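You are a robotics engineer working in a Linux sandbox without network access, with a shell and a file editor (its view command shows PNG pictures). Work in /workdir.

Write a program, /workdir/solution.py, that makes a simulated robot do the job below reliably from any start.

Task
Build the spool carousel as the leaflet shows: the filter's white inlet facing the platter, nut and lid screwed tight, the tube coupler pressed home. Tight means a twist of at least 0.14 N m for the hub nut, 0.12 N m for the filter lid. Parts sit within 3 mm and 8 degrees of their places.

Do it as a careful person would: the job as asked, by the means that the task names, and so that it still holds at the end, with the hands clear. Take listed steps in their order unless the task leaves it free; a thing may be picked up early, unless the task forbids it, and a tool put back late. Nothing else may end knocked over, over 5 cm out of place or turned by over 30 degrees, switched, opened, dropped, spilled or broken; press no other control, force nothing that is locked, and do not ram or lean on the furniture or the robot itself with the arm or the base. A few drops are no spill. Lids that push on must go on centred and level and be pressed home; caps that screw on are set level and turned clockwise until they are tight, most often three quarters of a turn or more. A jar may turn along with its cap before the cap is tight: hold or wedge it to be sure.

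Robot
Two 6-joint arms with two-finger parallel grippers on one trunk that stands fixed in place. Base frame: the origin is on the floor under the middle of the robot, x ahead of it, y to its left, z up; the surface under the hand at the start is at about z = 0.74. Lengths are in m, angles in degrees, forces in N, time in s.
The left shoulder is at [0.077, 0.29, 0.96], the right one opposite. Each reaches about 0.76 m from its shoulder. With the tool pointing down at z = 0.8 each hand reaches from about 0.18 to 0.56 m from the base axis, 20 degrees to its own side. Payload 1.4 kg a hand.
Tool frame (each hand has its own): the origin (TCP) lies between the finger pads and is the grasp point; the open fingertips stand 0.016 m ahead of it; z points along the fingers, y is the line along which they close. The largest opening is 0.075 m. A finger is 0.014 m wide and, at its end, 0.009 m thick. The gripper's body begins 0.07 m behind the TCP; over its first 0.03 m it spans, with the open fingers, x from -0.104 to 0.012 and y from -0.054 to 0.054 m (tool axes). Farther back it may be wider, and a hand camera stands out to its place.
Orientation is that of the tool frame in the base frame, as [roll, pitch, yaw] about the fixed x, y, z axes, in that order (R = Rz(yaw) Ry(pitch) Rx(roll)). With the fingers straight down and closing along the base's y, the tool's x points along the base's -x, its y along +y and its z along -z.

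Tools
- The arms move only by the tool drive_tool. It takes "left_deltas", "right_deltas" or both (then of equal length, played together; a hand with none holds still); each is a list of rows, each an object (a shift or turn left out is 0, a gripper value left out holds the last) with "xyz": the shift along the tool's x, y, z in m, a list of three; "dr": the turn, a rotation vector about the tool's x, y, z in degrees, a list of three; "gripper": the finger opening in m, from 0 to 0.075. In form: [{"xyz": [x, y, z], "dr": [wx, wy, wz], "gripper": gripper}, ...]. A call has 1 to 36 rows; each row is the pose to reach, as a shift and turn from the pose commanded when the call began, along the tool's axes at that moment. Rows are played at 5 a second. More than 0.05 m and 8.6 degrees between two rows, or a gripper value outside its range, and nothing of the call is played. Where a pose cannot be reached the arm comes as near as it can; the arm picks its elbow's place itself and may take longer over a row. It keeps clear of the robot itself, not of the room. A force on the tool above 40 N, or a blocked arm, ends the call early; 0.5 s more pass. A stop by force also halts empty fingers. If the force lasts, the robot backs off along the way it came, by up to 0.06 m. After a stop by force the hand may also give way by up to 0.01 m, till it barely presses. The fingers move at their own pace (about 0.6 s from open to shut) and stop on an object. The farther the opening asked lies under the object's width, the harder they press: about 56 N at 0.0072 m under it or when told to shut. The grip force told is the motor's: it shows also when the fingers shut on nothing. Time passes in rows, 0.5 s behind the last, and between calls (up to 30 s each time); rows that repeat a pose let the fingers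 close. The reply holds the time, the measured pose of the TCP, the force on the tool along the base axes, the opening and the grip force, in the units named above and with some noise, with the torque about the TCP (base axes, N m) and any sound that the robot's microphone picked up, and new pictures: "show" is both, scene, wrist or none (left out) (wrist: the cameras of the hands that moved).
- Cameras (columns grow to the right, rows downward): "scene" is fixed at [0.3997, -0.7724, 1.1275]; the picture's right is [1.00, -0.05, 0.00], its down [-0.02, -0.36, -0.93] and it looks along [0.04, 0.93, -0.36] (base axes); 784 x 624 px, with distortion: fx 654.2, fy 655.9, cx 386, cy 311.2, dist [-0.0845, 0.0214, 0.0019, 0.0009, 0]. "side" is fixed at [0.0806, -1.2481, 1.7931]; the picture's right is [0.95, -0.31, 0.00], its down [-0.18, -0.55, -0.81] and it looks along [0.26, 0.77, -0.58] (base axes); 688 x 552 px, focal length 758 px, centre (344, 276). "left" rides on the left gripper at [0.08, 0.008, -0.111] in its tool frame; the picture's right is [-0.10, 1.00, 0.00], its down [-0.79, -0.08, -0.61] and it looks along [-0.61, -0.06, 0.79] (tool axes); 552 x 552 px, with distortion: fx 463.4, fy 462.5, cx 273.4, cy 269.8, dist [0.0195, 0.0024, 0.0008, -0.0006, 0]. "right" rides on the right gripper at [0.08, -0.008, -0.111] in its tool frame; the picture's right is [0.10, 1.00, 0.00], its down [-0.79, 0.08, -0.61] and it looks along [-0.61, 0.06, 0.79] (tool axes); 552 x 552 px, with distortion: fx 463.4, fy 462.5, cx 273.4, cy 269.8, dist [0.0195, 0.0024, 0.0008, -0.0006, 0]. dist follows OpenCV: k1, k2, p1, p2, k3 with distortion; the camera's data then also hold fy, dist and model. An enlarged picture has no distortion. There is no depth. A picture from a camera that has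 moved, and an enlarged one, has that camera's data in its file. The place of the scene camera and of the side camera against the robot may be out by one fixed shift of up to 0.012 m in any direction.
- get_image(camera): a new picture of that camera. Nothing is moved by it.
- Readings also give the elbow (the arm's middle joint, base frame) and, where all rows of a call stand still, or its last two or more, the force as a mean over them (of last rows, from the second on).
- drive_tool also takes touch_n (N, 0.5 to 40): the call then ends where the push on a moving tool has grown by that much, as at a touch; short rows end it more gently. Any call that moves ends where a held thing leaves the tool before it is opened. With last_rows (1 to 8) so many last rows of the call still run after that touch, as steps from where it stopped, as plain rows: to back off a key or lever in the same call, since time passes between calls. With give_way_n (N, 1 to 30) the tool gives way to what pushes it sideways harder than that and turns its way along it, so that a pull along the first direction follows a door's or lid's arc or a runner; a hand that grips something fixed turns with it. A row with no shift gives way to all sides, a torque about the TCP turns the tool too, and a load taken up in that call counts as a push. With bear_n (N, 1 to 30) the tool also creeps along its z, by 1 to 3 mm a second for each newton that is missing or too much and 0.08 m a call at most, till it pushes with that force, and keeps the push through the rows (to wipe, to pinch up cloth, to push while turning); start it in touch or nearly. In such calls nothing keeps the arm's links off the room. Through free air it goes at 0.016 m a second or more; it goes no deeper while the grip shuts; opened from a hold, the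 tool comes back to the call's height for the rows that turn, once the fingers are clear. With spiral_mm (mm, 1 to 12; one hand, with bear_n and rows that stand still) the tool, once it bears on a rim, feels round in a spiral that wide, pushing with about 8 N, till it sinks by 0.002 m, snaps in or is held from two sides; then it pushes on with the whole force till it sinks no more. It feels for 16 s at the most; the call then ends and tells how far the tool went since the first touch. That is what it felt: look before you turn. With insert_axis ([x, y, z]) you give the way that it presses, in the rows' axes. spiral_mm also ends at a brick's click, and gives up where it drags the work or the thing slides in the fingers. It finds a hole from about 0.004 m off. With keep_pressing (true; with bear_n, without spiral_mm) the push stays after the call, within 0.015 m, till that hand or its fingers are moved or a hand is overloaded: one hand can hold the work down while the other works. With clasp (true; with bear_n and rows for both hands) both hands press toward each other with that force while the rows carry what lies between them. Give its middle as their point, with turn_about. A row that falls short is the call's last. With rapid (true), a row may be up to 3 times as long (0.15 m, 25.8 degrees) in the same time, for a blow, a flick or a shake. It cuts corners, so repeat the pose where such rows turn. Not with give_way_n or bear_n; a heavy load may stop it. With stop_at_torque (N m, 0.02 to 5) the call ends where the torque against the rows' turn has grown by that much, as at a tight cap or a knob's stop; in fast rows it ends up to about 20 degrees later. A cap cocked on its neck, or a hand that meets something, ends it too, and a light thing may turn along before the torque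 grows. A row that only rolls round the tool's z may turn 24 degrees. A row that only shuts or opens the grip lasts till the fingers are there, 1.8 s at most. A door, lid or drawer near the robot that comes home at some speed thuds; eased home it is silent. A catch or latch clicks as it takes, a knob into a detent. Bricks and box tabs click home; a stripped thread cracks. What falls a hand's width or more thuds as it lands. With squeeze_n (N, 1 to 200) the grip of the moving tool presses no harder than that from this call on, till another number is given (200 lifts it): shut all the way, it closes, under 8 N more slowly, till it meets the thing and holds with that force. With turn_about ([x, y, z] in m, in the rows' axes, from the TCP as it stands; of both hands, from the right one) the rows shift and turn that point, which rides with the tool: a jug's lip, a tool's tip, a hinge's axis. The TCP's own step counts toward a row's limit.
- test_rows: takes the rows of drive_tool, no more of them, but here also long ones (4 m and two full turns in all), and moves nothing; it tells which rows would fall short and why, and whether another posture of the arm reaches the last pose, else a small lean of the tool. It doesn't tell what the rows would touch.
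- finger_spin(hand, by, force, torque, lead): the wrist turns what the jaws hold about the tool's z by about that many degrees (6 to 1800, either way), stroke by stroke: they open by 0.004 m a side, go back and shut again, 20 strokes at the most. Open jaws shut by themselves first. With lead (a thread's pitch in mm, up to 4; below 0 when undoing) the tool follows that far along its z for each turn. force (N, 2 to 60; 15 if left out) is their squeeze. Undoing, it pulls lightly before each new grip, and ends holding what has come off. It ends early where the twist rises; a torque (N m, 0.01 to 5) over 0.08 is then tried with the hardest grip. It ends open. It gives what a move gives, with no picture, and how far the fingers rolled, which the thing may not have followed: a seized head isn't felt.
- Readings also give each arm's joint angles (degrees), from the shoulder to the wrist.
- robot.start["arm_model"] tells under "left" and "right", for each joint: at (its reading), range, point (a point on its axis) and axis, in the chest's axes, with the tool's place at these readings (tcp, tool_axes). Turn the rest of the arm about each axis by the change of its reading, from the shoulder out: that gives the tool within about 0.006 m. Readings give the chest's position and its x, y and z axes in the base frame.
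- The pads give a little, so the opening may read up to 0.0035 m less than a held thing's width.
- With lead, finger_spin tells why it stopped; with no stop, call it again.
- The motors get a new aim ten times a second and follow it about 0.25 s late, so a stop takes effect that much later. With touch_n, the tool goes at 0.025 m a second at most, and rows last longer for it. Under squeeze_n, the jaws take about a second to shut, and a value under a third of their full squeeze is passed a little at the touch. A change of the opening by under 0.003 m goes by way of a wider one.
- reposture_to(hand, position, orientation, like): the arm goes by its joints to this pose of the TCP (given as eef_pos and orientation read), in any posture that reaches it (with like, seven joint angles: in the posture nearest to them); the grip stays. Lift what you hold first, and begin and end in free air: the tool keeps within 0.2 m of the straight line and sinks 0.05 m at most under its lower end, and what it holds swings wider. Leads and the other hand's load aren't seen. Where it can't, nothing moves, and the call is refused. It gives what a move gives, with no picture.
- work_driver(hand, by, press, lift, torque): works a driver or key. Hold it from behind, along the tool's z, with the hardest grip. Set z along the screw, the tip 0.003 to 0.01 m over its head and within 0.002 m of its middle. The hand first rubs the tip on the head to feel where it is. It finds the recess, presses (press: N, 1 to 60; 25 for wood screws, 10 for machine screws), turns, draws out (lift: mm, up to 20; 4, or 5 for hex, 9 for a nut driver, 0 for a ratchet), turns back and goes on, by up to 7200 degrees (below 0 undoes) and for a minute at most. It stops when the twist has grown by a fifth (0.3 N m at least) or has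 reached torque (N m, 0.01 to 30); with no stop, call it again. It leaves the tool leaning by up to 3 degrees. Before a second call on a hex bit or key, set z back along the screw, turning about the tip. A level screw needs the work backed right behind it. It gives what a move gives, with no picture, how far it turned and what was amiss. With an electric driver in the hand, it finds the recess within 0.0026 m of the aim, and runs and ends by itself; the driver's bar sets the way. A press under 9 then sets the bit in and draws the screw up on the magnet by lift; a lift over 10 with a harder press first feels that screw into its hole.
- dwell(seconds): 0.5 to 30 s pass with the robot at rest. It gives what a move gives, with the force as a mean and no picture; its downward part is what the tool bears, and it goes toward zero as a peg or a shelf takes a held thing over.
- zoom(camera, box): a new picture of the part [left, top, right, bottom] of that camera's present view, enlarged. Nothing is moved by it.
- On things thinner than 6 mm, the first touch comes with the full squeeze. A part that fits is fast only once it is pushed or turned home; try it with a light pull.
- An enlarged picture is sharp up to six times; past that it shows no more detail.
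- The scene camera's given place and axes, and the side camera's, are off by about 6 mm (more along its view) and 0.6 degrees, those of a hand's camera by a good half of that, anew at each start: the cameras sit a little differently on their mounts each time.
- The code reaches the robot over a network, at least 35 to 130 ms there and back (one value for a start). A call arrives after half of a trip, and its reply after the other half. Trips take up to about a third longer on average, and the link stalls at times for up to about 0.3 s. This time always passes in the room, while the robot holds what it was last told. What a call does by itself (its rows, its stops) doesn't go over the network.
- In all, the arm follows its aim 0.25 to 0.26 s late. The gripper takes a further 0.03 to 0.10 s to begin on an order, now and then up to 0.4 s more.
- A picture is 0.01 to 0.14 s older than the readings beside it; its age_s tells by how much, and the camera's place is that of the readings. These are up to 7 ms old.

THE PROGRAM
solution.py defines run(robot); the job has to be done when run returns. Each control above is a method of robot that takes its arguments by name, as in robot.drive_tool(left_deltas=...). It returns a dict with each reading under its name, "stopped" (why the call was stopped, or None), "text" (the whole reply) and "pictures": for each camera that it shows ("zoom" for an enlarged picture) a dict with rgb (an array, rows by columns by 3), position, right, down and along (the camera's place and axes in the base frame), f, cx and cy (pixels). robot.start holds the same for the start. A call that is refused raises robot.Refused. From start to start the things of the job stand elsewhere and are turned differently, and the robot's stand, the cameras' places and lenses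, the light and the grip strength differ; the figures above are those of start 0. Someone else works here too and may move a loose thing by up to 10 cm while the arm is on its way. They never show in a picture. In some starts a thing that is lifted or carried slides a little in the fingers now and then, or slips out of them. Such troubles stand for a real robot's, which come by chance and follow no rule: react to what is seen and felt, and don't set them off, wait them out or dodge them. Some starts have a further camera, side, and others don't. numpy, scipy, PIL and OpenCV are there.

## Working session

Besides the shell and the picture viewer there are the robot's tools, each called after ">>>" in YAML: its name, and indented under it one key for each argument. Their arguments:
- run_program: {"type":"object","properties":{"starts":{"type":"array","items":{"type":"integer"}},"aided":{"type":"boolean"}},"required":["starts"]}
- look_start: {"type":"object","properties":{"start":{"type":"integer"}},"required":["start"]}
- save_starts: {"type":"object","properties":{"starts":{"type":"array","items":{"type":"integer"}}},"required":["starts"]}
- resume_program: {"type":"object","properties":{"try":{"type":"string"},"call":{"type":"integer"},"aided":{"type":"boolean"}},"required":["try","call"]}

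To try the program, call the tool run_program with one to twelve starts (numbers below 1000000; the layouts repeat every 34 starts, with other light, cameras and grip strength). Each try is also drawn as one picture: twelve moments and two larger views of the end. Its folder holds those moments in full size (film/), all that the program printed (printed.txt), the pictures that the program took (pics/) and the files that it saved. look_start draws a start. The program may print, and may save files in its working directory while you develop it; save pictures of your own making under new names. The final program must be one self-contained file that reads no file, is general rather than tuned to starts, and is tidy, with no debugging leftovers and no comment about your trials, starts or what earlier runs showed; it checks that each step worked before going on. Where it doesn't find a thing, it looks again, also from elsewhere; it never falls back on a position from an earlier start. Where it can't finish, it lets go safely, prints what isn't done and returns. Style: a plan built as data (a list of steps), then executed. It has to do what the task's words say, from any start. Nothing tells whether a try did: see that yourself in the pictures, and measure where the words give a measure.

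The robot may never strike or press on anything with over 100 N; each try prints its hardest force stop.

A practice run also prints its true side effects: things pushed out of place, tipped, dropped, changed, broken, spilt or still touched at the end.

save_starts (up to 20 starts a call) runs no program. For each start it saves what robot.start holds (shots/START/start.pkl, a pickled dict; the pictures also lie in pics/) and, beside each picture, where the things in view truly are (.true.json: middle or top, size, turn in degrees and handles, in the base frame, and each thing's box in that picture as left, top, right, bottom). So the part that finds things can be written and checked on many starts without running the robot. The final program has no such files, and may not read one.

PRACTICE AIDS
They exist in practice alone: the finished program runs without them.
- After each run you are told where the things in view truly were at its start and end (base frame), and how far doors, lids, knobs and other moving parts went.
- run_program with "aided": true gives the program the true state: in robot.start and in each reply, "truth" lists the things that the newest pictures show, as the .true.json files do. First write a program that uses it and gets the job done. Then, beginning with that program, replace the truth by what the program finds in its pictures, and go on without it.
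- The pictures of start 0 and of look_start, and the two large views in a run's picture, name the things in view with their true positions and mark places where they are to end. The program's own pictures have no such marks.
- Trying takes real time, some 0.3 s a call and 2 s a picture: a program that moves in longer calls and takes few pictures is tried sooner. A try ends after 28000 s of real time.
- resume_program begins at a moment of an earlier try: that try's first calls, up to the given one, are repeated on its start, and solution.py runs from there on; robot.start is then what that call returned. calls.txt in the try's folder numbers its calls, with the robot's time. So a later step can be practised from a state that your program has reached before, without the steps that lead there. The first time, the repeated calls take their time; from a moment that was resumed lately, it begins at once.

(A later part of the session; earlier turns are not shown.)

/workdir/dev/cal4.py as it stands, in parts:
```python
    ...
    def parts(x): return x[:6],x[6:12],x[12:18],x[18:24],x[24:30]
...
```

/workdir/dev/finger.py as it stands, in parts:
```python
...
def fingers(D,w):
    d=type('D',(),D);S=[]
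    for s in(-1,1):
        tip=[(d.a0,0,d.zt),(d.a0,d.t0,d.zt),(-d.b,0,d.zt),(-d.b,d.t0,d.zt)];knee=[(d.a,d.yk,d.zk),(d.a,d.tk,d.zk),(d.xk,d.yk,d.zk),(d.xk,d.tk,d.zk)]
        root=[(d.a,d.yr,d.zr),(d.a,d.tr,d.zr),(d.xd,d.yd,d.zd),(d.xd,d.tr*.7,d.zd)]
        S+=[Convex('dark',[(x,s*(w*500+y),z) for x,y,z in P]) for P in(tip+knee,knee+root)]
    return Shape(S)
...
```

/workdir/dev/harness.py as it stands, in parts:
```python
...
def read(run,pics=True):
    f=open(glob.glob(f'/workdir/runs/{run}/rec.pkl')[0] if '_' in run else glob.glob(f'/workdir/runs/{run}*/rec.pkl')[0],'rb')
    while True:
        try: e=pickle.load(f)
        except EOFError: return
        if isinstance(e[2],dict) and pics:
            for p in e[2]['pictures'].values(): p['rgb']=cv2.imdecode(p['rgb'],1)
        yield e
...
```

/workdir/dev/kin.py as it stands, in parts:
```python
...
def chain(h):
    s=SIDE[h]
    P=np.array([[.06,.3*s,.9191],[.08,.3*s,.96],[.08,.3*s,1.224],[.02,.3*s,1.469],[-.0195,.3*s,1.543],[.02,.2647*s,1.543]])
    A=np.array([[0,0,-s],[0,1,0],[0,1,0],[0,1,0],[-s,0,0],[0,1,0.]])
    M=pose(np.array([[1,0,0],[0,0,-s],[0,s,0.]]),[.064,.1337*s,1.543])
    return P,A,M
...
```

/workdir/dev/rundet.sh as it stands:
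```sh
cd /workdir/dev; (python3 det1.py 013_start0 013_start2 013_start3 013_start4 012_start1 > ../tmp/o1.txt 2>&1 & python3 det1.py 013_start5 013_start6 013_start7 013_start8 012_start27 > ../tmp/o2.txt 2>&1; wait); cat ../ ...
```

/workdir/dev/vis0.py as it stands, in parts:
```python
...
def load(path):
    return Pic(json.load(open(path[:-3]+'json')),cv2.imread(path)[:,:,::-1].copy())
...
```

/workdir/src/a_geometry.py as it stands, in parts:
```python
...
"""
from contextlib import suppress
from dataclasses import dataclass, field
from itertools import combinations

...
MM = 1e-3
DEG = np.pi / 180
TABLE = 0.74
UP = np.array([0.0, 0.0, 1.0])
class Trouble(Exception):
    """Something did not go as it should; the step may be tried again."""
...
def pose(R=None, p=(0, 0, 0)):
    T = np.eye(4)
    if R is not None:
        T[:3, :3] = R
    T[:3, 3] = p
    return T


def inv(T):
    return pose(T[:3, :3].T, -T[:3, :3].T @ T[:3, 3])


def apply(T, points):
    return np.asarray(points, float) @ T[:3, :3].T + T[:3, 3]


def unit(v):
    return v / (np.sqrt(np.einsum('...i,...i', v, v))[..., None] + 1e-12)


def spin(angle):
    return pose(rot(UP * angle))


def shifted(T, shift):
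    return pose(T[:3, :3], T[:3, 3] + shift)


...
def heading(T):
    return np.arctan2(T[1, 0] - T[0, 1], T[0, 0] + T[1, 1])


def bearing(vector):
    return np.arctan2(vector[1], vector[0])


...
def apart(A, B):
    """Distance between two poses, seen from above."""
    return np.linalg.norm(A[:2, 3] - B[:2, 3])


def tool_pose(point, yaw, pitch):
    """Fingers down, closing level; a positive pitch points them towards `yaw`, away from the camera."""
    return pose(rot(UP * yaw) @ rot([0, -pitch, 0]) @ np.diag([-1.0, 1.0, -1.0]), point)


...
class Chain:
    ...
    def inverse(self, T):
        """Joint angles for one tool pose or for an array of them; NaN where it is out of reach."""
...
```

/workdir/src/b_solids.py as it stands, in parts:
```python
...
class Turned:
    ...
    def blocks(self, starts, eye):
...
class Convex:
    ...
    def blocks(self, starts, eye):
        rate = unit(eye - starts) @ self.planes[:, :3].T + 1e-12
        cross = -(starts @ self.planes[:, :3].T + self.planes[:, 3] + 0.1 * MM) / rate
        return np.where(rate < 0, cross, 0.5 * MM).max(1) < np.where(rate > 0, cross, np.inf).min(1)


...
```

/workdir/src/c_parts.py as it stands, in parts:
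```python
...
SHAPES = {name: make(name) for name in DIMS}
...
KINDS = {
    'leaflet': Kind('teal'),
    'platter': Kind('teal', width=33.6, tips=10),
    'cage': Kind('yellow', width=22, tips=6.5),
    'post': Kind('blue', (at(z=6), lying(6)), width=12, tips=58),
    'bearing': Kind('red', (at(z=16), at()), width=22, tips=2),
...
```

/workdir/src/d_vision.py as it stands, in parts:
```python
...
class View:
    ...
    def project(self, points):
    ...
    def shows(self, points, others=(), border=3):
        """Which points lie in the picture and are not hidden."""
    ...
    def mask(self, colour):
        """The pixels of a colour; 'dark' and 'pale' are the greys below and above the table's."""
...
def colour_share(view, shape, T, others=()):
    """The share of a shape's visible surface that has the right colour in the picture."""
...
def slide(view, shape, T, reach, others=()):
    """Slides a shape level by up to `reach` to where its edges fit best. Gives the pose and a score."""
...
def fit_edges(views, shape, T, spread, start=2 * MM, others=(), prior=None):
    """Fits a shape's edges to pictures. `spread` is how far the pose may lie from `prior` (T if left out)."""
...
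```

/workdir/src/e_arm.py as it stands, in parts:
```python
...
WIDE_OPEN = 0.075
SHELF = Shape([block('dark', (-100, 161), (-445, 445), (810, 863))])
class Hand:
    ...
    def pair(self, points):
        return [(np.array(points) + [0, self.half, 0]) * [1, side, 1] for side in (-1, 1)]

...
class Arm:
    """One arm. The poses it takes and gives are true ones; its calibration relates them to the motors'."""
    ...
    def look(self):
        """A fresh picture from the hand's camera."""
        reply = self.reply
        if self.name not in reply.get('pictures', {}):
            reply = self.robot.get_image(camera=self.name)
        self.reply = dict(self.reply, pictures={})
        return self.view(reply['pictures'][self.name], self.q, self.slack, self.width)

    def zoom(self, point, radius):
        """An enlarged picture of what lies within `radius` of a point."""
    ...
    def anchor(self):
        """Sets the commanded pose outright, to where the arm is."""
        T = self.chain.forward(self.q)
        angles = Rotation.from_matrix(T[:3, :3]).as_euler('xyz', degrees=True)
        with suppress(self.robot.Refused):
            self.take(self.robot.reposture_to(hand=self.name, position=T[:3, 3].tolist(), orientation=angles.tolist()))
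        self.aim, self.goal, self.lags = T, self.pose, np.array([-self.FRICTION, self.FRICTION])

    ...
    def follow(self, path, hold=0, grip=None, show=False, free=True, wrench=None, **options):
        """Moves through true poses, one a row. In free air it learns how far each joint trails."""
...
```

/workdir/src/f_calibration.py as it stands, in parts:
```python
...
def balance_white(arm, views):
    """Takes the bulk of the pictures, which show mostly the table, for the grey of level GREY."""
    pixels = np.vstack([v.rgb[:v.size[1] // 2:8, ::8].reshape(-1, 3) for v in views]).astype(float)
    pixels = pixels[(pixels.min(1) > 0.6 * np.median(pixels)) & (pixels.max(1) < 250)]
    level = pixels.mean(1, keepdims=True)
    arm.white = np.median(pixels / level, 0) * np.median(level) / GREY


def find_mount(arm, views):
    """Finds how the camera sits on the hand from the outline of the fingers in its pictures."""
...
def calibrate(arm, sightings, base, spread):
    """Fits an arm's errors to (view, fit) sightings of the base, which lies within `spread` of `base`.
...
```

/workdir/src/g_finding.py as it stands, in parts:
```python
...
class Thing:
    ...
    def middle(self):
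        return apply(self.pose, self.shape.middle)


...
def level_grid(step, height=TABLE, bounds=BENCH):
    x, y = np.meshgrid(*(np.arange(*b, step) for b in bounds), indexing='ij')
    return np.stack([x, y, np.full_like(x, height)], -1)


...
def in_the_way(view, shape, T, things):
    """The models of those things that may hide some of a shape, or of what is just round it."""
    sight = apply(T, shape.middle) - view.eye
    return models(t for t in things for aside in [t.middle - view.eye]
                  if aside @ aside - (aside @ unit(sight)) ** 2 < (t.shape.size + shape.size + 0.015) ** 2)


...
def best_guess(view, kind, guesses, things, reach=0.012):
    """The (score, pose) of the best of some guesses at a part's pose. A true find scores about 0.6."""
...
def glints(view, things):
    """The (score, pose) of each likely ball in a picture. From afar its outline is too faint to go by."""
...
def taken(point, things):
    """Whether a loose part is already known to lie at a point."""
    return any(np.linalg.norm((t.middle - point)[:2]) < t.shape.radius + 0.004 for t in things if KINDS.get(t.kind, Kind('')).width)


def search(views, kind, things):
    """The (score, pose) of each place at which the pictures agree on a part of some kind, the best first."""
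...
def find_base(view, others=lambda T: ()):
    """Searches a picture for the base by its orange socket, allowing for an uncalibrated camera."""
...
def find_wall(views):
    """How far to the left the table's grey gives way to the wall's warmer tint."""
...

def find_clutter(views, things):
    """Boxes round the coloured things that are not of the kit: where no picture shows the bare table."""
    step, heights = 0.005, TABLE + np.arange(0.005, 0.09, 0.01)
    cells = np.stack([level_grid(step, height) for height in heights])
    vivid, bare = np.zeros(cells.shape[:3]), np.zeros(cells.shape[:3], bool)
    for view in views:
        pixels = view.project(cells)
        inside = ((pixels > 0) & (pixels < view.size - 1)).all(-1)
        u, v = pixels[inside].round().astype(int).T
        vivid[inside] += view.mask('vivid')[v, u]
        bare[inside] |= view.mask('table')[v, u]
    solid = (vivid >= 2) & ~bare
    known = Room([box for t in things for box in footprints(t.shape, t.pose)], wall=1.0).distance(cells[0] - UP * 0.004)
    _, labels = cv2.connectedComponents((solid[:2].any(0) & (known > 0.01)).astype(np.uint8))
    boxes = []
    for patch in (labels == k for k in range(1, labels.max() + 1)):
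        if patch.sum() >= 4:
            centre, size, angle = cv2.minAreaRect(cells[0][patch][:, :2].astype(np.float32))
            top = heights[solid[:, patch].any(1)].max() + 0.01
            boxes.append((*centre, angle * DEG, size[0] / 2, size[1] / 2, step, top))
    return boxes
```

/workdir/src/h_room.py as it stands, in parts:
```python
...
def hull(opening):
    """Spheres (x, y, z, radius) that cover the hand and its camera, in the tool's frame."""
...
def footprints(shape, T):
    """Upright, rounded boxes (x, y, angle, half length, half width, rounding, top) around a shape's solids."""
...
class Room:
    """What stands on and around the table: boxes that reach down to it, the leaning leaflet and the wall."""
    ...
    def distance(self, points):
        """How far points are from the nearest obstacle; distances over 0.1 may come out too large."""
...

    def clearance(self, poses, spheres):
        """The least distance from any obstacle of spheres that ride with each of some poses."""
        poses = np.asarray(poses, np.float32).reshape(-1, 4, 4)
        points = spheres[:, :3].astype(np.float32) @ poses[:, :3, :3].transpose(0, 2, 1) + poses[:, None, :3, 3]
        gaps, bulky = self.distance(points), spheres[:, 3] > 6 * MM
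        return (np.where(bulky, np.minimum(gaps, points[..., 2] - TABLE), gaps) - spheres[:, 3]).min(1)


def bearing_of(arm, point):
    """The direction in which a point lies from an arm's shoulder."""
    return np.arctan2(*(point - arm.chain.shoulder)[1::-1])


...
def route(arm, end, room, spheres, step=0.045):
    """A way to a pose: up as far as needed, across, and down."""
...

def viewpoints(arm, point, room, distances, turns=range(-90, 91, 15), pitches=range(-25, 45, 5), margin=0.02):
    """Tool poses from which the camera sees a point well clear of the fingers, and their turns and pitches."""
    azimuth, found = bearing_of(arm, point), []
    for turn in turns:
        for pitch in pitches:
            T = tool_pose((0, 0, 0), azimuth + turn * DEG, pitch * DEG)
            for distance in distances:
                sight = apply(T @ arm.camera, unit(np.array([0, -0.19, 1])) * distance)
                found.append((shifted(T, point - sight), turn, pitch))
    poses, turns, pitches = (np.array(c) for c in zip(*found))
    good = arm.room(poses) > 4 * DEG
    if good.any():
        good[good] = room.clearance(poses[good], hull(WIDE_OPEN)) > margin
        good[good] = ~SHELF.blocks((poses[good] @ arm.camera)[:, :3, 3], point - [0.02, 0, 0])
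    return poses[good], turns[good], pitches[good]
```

View /workdir/tmp/a.png

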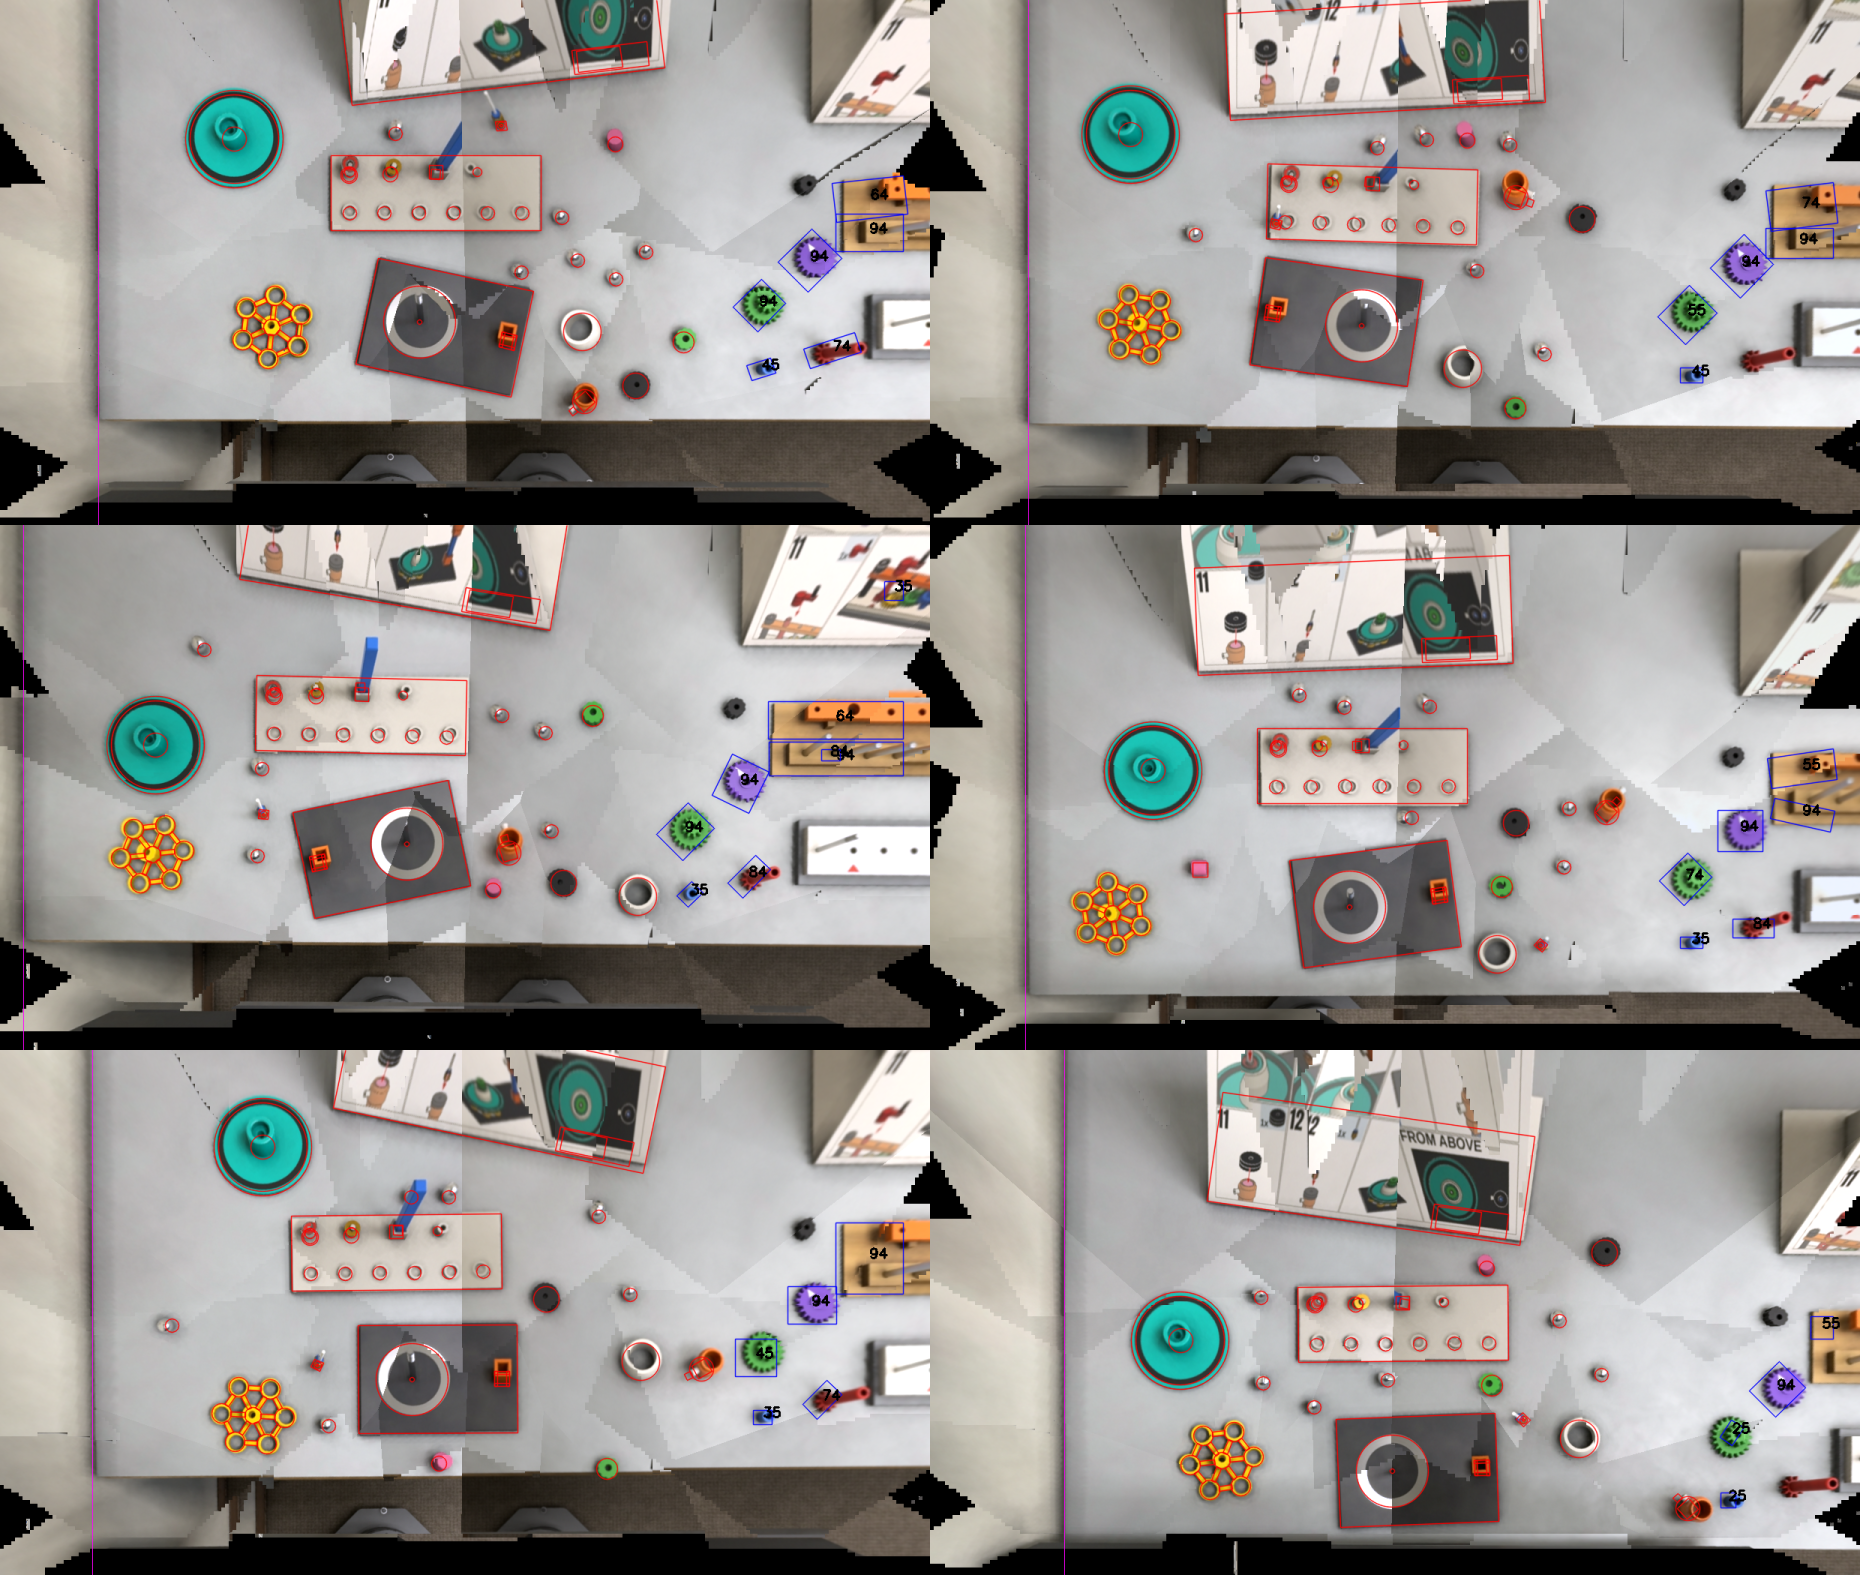

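```bash
cd /workdir
python3 - <<'E'
p=open('src/g_finding.py').read()
a=p.index('def find_clutter')
p=p[:a]+'''def find_clutter(views, things):
    """Boxes round the coloured things that are not of the kit."""
    cells = level_grid(0.005, TABLE + 0.01)
    votes = np.zeros(cells.shape[:2])
    for view in views:
        pixels = view.project(cells)
        inside = ((pixels > 0) & (pixels < view.size - 1)).all(-1)
        u, v = pixels[inside].round().astype(int).T
        votes[inside] += view.mask('vivid')[v, u] - 1.0 * view.mask('table')[v, u]
    known = Room([box for t in things for box in footprints(t.shape, t.pose)], wall=1.0).distance(cells - UP * 0.009)
    count, labels = cv2.connectedComponents(((votes > 0) & (known > 0.015)).astype(np.uint8))
    patches = [cells[labels == k][:, :2].astype(np.float32) for k in range(1, count)]
    return [(*centre, angle * DEG, size[0] / 2, size[1] / 2, 0.005, TABLE + 0.03)
            for centre, size, angle in (cv2.minAreaRect(patch) for patch in patches if len(patch) >= 4)]
'''
open('src/g_finding.py','w').write(p)

p=open('src/h_room.py').read()
a=p.index('    def clearance(');b=p.index('def bearing_of')
p=p[:a]+'''    def gaps(self, poses, spheres):
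        """The distance from any obstacle of spheres that ride with each of some poses. Small ones may graze the table."""
        poses = np.asarray(poses, np.float32).reshape(-1, 4, 4)
        points = spheres[:, :3].astype(np.float32) @ poses[:, :3, :3].transpose(0, 2, 1) + poses[:, None, :3, 3]
        table = points[..., 2] - TABLE + np.where(spheres[:, 3] > 6 * MM, 0, 6 * MM)
        return np.minimum(self.distance(points), table) - spheres[:, 3]

    def clearance(self, poses, spheres):
        return self.gaps(poses, spheres).min(1)


'''+p[b:]
p=p.replace("return np.arctan2(*(point - arm.chain.shoulder)[1::-1])","return bearing(point - arm.chain.shoulder)")
open('src/h_room.py','w').write(p)
E
cat > src/i_bench.py <<'E'


# ---------------------------------------------------------------------------------------------
# The bench: the arms, and what they have seen
# ---------------------------------------------------------------------------------------------

# Where the left hand goes to look over the table (x, y, z, yaw and pitch in degrees); the right one mirrors it.
SURVEY = [(0.22, 0.16, 0.95, 15, -20), (0.26, 0.08, 1.0, 30, 0), (0.26, 0.28, 1.0, 45, 0), (0.30, 0.28, 1.0, 75, 0),
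          (0.50, 0.28, 0.95, 45, 10), (0.46, 0.28, 1.0, 15, 10), (0.46, 0.12, 0.95, -30, 10), (0.30, 0.16, 1.0, -60, 10)]
# Until it has been seen, the table is taken to be covered with things, and with taller ones at the back.
UNSEEN = [(0.45, 0, 0, 0.3, 0.6, 0, 0.84), (0.88, 0, 0, 0.3, 0.6, 0, 0.93), (0.93, 0, 0, 0.3, 0.6, 0, 1.01)]
CLOSE_BY = [3 * MM, 3 * MM, 1.5 * MM, 0.7 * DEG, 0.7 * DEG, 10 * DEG]


class Bench:
    """Keeps the poses of the things that are known; `built` lists those that are in their places."""

    def __init__(self, robot, plan):
        self.arms = [Arm(robot, 'left', 1), Arm(robot, 'right', -1)]
        self.counts = Counter(['leaflet', 'tray'] + [step.kind for step in plan])
        self.things, self.built, self.mistakes = [], [], []
        self.clutter, self.wall, self.area = UNSEEN, 0.42, None
        self.working = None

    def all(self, kind):
        return [t for t in self.things if t.kind == kind]

    def loose(self, kind):
        return [t for t in self.all(kind) if t not in self.built]

    @property
    def base(self):
        return self.built[0]

    def besides(self, *things):
        return [t for t in self.things if t not in things]

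    # Getting about

    def room(self, arm, *ignored):
        """What an arm must keep clear of."""
        side = arm.chain.side
        body = [(0.07, 0.3 * side, 0, 0, 0, 0.06, 1.1), (0.2, -0.33 * side, 0, 0.2, 0.08, 0, 1.4)]
        boxes = [box for t in self.besides(*ignored) if t.kind != 'leaflet' for box in footprints(t.shape, t.pose)]
        return Room(boxes + body + self.clutter, next((t.pose for t in self.all('leaflet')), None), self.wall)

    def go(self, arm, T, grip=None, load=None, show=True):
        """Takes an arm to a pose, with the other one out of its way."""
        if self.working not in (None, arm):
            self.park(self.working)
        self.working = arm
        spheres = hull(max(arm.width, grip or 0))
        room = self.room(arm)
        if load:
            spheres, room = np.vstack([spheres, load.spheres]), self.room(arm, load.part)
        arm.follow(route(arm, T, room, spheres, 0.03 if load else 0.045), hold=2, grip=grip, show=show)

    def park(self, arm):
        self.working = None
        self.go(arm, tool_pose([0.27, 0.33 * arm.chain.side, 1.05], 0, 14 * DEG), show=False)
        self.working = None

    def tour(self, arm, poses):
        """Pictures from those of some poses that an arm gets to."""
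        views = []
        for T in poses:
            with suppress(Trouble):
                self.go(arm, T, WIDE_OPEN)
                views.append(arm.look())
        return views

    def survey(self, arm, variant=0):
        """Pictures of an arm's half of the table; each variant looks from somewhat different places."""
        side, shift = arm.chain.side, (-1) ** variant * min(variant, 1) * np.array([0.02, 0.04, 0, 12, 0])
        return self.tour(arm, [tool_pose([x, y * side, z], yaw * side * DEG, pitch * DEG)
                               for x, y, z, yaw, pitch in SURVEY + shift])

    def circle(self, arm, point, count, distances=(0.22, 0.28, 0.35)):
        """Poses, as different as may be, from which an arm sees a point."""
        poses = viewpoints(arm, point, self.room(arm), distances)
        angles = arm.true.inverse(poses)
        easy = (angles[:, 1] > -15 * DEG) & (abs(angles[:, 5]) < 85 * DEG)
        poses, angles = poses[easy], angles[easy] * [2, 1.5, 1.5, 1.5, 2.5, 0.7]
        chosen = [np.linalg.norm(angles - angles.mean(0), axis=1).argmin()] if len(poses) else []
        while 0 < len(chosen) < count:
            chosen.append(np.linalg.norm(angles[:, None] - angles[chosen], axis=2).min(1).argmax())
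        return poses[chosen[:1] + sorted(chosen[1:], key=lambda i: angles[i, 5])]

    # Getting to know the table

    def prepare(self):
        """Looks the table over, calibrates both arms on the base and finds the parts."""
        for arm in self.arms:
            arm.anchor()
            self.park(arm)
        pictures, base = {arm: [] for arm in self.arms}, None
        for variant in range(3):
            for arm in self.arms:
                views = self.survey(arm, variant)
                balance_white(arm, views)
                find_mount(arm, views)
                pictures[arm] += [view.source for view in views]
            fits = [fit for arm in self.arms for source in pictures[arm] if (fit := find_base(arm.view(*source)))]
            if fits:
                base = max(fits, key=lambda fit: (fit.share - 0.45) * fit.seen).pose
                break
        if base is None:
            raise Trouble('the base is not to be seen')
        base = pose(p=[*base[:2, 3], TABLE]) @ spin(heading(base))
        for arm, freedom in zip(self.arms[::-1], (1.0, 1e-4)):
            base = self.calibrate_on(arm, base, np.array([0.03, 0.03, 1e-5, 1e-5, 1e-5, 0.1]) * freedom + 1e-6)
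        self.things = [Thing('base', base)]
        self.built = self.things[:]
        views = [arm.view(*source) for arm in self.arms for source in pictures[arm]]
        self.take_stock(views)
        for variant in (1, 2):
            if self.missing():
                views += [view for arm in self.arms[::-1] for view in self.survey(arm, variant)]
                self.take_stock(views[-2 * len(SURVEY):])
        if not self.all('leaflet'):
            raise Trouble('the leaflet is not to be seen')
        places = np.array([t.middle[:2] for t in self.things if t.kind != 'leaflet'])
        beyond = (0.45, places[:, 1].min() - 0.4, 0, 0.4, 0.3, 0, TABLE + 0.085)
        self.wall, self.clutter, self.area = find_wall(views), find_clutter(views, self.things) + [beyond], ConvexHull(places)

    def calibrate_on(self, arm, base, spread):
        """Calibrates an arm on pictures of the base from all sides. Gives the base's pose."""
        shape = SHAPES['base']
        for distances in ((0.22, 0.28, 0.35), (0.25, 0.32), (0.24, 0.3, 0.38)):
            seen, misses = [], np.array([])
            for T in self.circle(arm, apply(base, [0.025, 0, 0]), 8, distances):
                for view in self.tour(arm, [T]):
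                    fit = fit_edges([view], shape, slide(view, shape, base, 0.025)[0], [0.02] * 3 + [2 * DEG] * 3, 5 * MM)
                    fit = fit if fit.share > 0.6 else find_base(view)
                    if fit:
                        seen.append((view, fit))
                        found, misses = calibrate(arm, seen, base, spread)
                        base = found if misses[-1] < 3 else base
            log(arm.name, 'calibration', misses.round(1), [round(f.share, 2) for _, f in seen])  #DEV
            if (misses < 3).sum() >= max(5, len(misses) - 2):
                return found
            spread = np.array([0.03, 0.03, 1e-5, 1e-5, 1e-5, 0.1])
        raise Trouble(f'the {arm.name} arm could not be calibrated')

    def missing(self):
        return [kind for kind in KINDS if len(self.all(kind)) < self.counts[kind]]

    def take_stock(self, views):
        """Searches pictures for whatever is missing."""
        for kind in self.missing():
            for score, T in search(views, kind, self.things):
                thing = Thing(kind, T)
                refuted = any(k == kind and np.linalg.norm(thing.middle - p) < 0.012 for k, p in self.mistakes)
                if score > (0.4 if refuted or kind == 'ball' else 0.25) and kind in self.missing() and not taken(thing.middle, self.all(kind)):
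                    self.things.append(thing)
                    log('found', kind, round(score, 2), T[:3, 3] / MM, 'lying' * int(T[2, 2] < 0.9))  #DEV

    def recover(self, kind, point):
        """Looks for a part that has gone from a point: first round there, then all over the table."""
        arms = sorted(self.arms, key=lambda arm: np.linalg.norm(point - arm.chain.shoulder))
        known = len(self.all(kind))
        self.take_stock(self.tour(arms[0], self.circle(arms[0], point, 3, (0.25, 0.3))))
        for variant, arm in product(range(3), arms):
            if len(self.all(kind)) == known:
                self.take_stock(self.survey(arm, variant))

    # Keeping track

    def shift(self, thing, T):
        """Takes a new pose for a thing; what is built moves with the base."""
        if thing is self.base:
            for part in self.built[1:]:
                part.pose = T @ inv(thing.pose) @ part.pose
        thing.pose = T

    def track(self, view, thing, reach=0.014):
        """Brings a thing's pose up to date from a picture. Tells whether it was found near where it should be."""
        others = self.besides(thing)
        if thing.kind == 'ball':
            near = [(score, T) for score, T in glints(view, others) if apart(T, thing.pose) < reach]
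            score, T = max(near, key=lambda pair: pair[0], default=(0.0, None))
        else:
            score, T = best_guess(view, thing.kind, [thing.pose], others, reach)
        if score > 0.4:
            self.shift(thing, T)
        return score > 0.4

    def track_around(self, view, point, *ignored):
        """Brings up to date what lies round a point and shows well in a picture."""
        for thing in self.besides(*ignored, *self.built[1:]):
            dots = apply(thing.pose, thing.shape.dots[::5])
            near = np.linalg.norm(thing.middle - point) < 0.1 + thing.shape.radius
            if near and thing.kind != 'leaflet' and view.shows(dots).mean() > (0.25 if thing.shape.radius > 0.1 else 0.7):
                self.track(view, thing, 0.004 if thing is self.base else 0.012)

    def measure(self, arm, thing, guesses=None, spread=CLOSE_BY, reach=0.006, view=None):
        """Fits a thing to an enlarged picture. Gives the fit, or None if the thing isn't there."""
        view = view or arm.zoom(thing.middle, thing.shape.size + reach + 0.002)
        shape, guesses = thing.shape, guesses or [thing.pose]
        others = in_the_way(view, shape, thing.pose, self.besides(thing))
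        turns = np.arange(-2, 3) * shape.period / 5 if 0 < shape.period < 2 else [0]
        tried = [slide(view, shape, T @ spin(turn), reach, others) for T in guesses for turn in turns]
        T = max(tried, key=lambda pair: pair[1])[0]
        fit = fit_edges([view], shape, T, spread, 1.5 * MM, others)
        colours = colour_share(view, shape, fit.pose, others) if thing.kind != 'ball' else 1.0
        show(view, f'{thing.kind} {fit.share:.2f} {colours:.2f}', [(shape, fit.pose, others)])  #DEV
        log('  measure', thing.kind, f'{fit.share:.2f} {colours:.2f} {fit.seen:.0f}', step_text(fit.pose, thing.pose))  #DEV
        return fit if fit.share > 0.3 and colours > 0.6 and fit.seen > 10 else None
E
sed -i 's/^from itertools import combinations/from itertools import combinations, product/; s/^from contextlib import suppress/from collections import Counter\nfrom contextlib import suppress/' src/a_geometry.py
python3 - <<'E'
p=open('/workdir/src/h_room.py').read()
a=p.index('def viewpoints')
p=p[:a]+'''def viewpoints(arm, point, room, distances):
    """Tool poses from which the camera sees a point well clear of the fingers."""
    poses = [tool_pose((0, 0, 0), bearing_of(arm, point) + turn * DEG, pitch * DEG)
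             for turn, pitch in product(range(-90, 91, 15), range(-25, 45, 5))]
    sight = unit(np.array([0, -0.19, 1]))
    poses = np.array([shifted(T, point - apply(T @ arm.camera, sight * d)) for T in poses for d in distances])
    poses = poses[arm.room(poses) > 4 * DEG]
    if len(poses):
        hidden = SHELF.solids[0].blocks((poses @ arm.camera)[:, :3, 3], point - [0.02, 0, 0])
        poses = poses[(room.clearance(poses, hull(WIDE_OPEN)) > 0.02) & ~hidden]
    return poses
'''
open('/workdir/src/h_room.py','w').write(p)
E
grep -n "def blocks" -A6 src/b_solids.py | sed -n 9,16p
```

```text
137:    def blocks(self, starts, eye):
138-        rate = unit(eye - starts) @ self.planes[:, :3].T + 1e-12
139-        cross = -(starts @ self.planes[:, :3].T + self.planes[:, 3] + 0.1 * MM) / rate
140-        return np.where(rate < 0, cross, 0.5 * MM).max(1) < np.where(rate > 0, cross, np.inf).min(1)
141-
142-
143-def tube(colour, inner, outer, low, high, frame=None):
--
```

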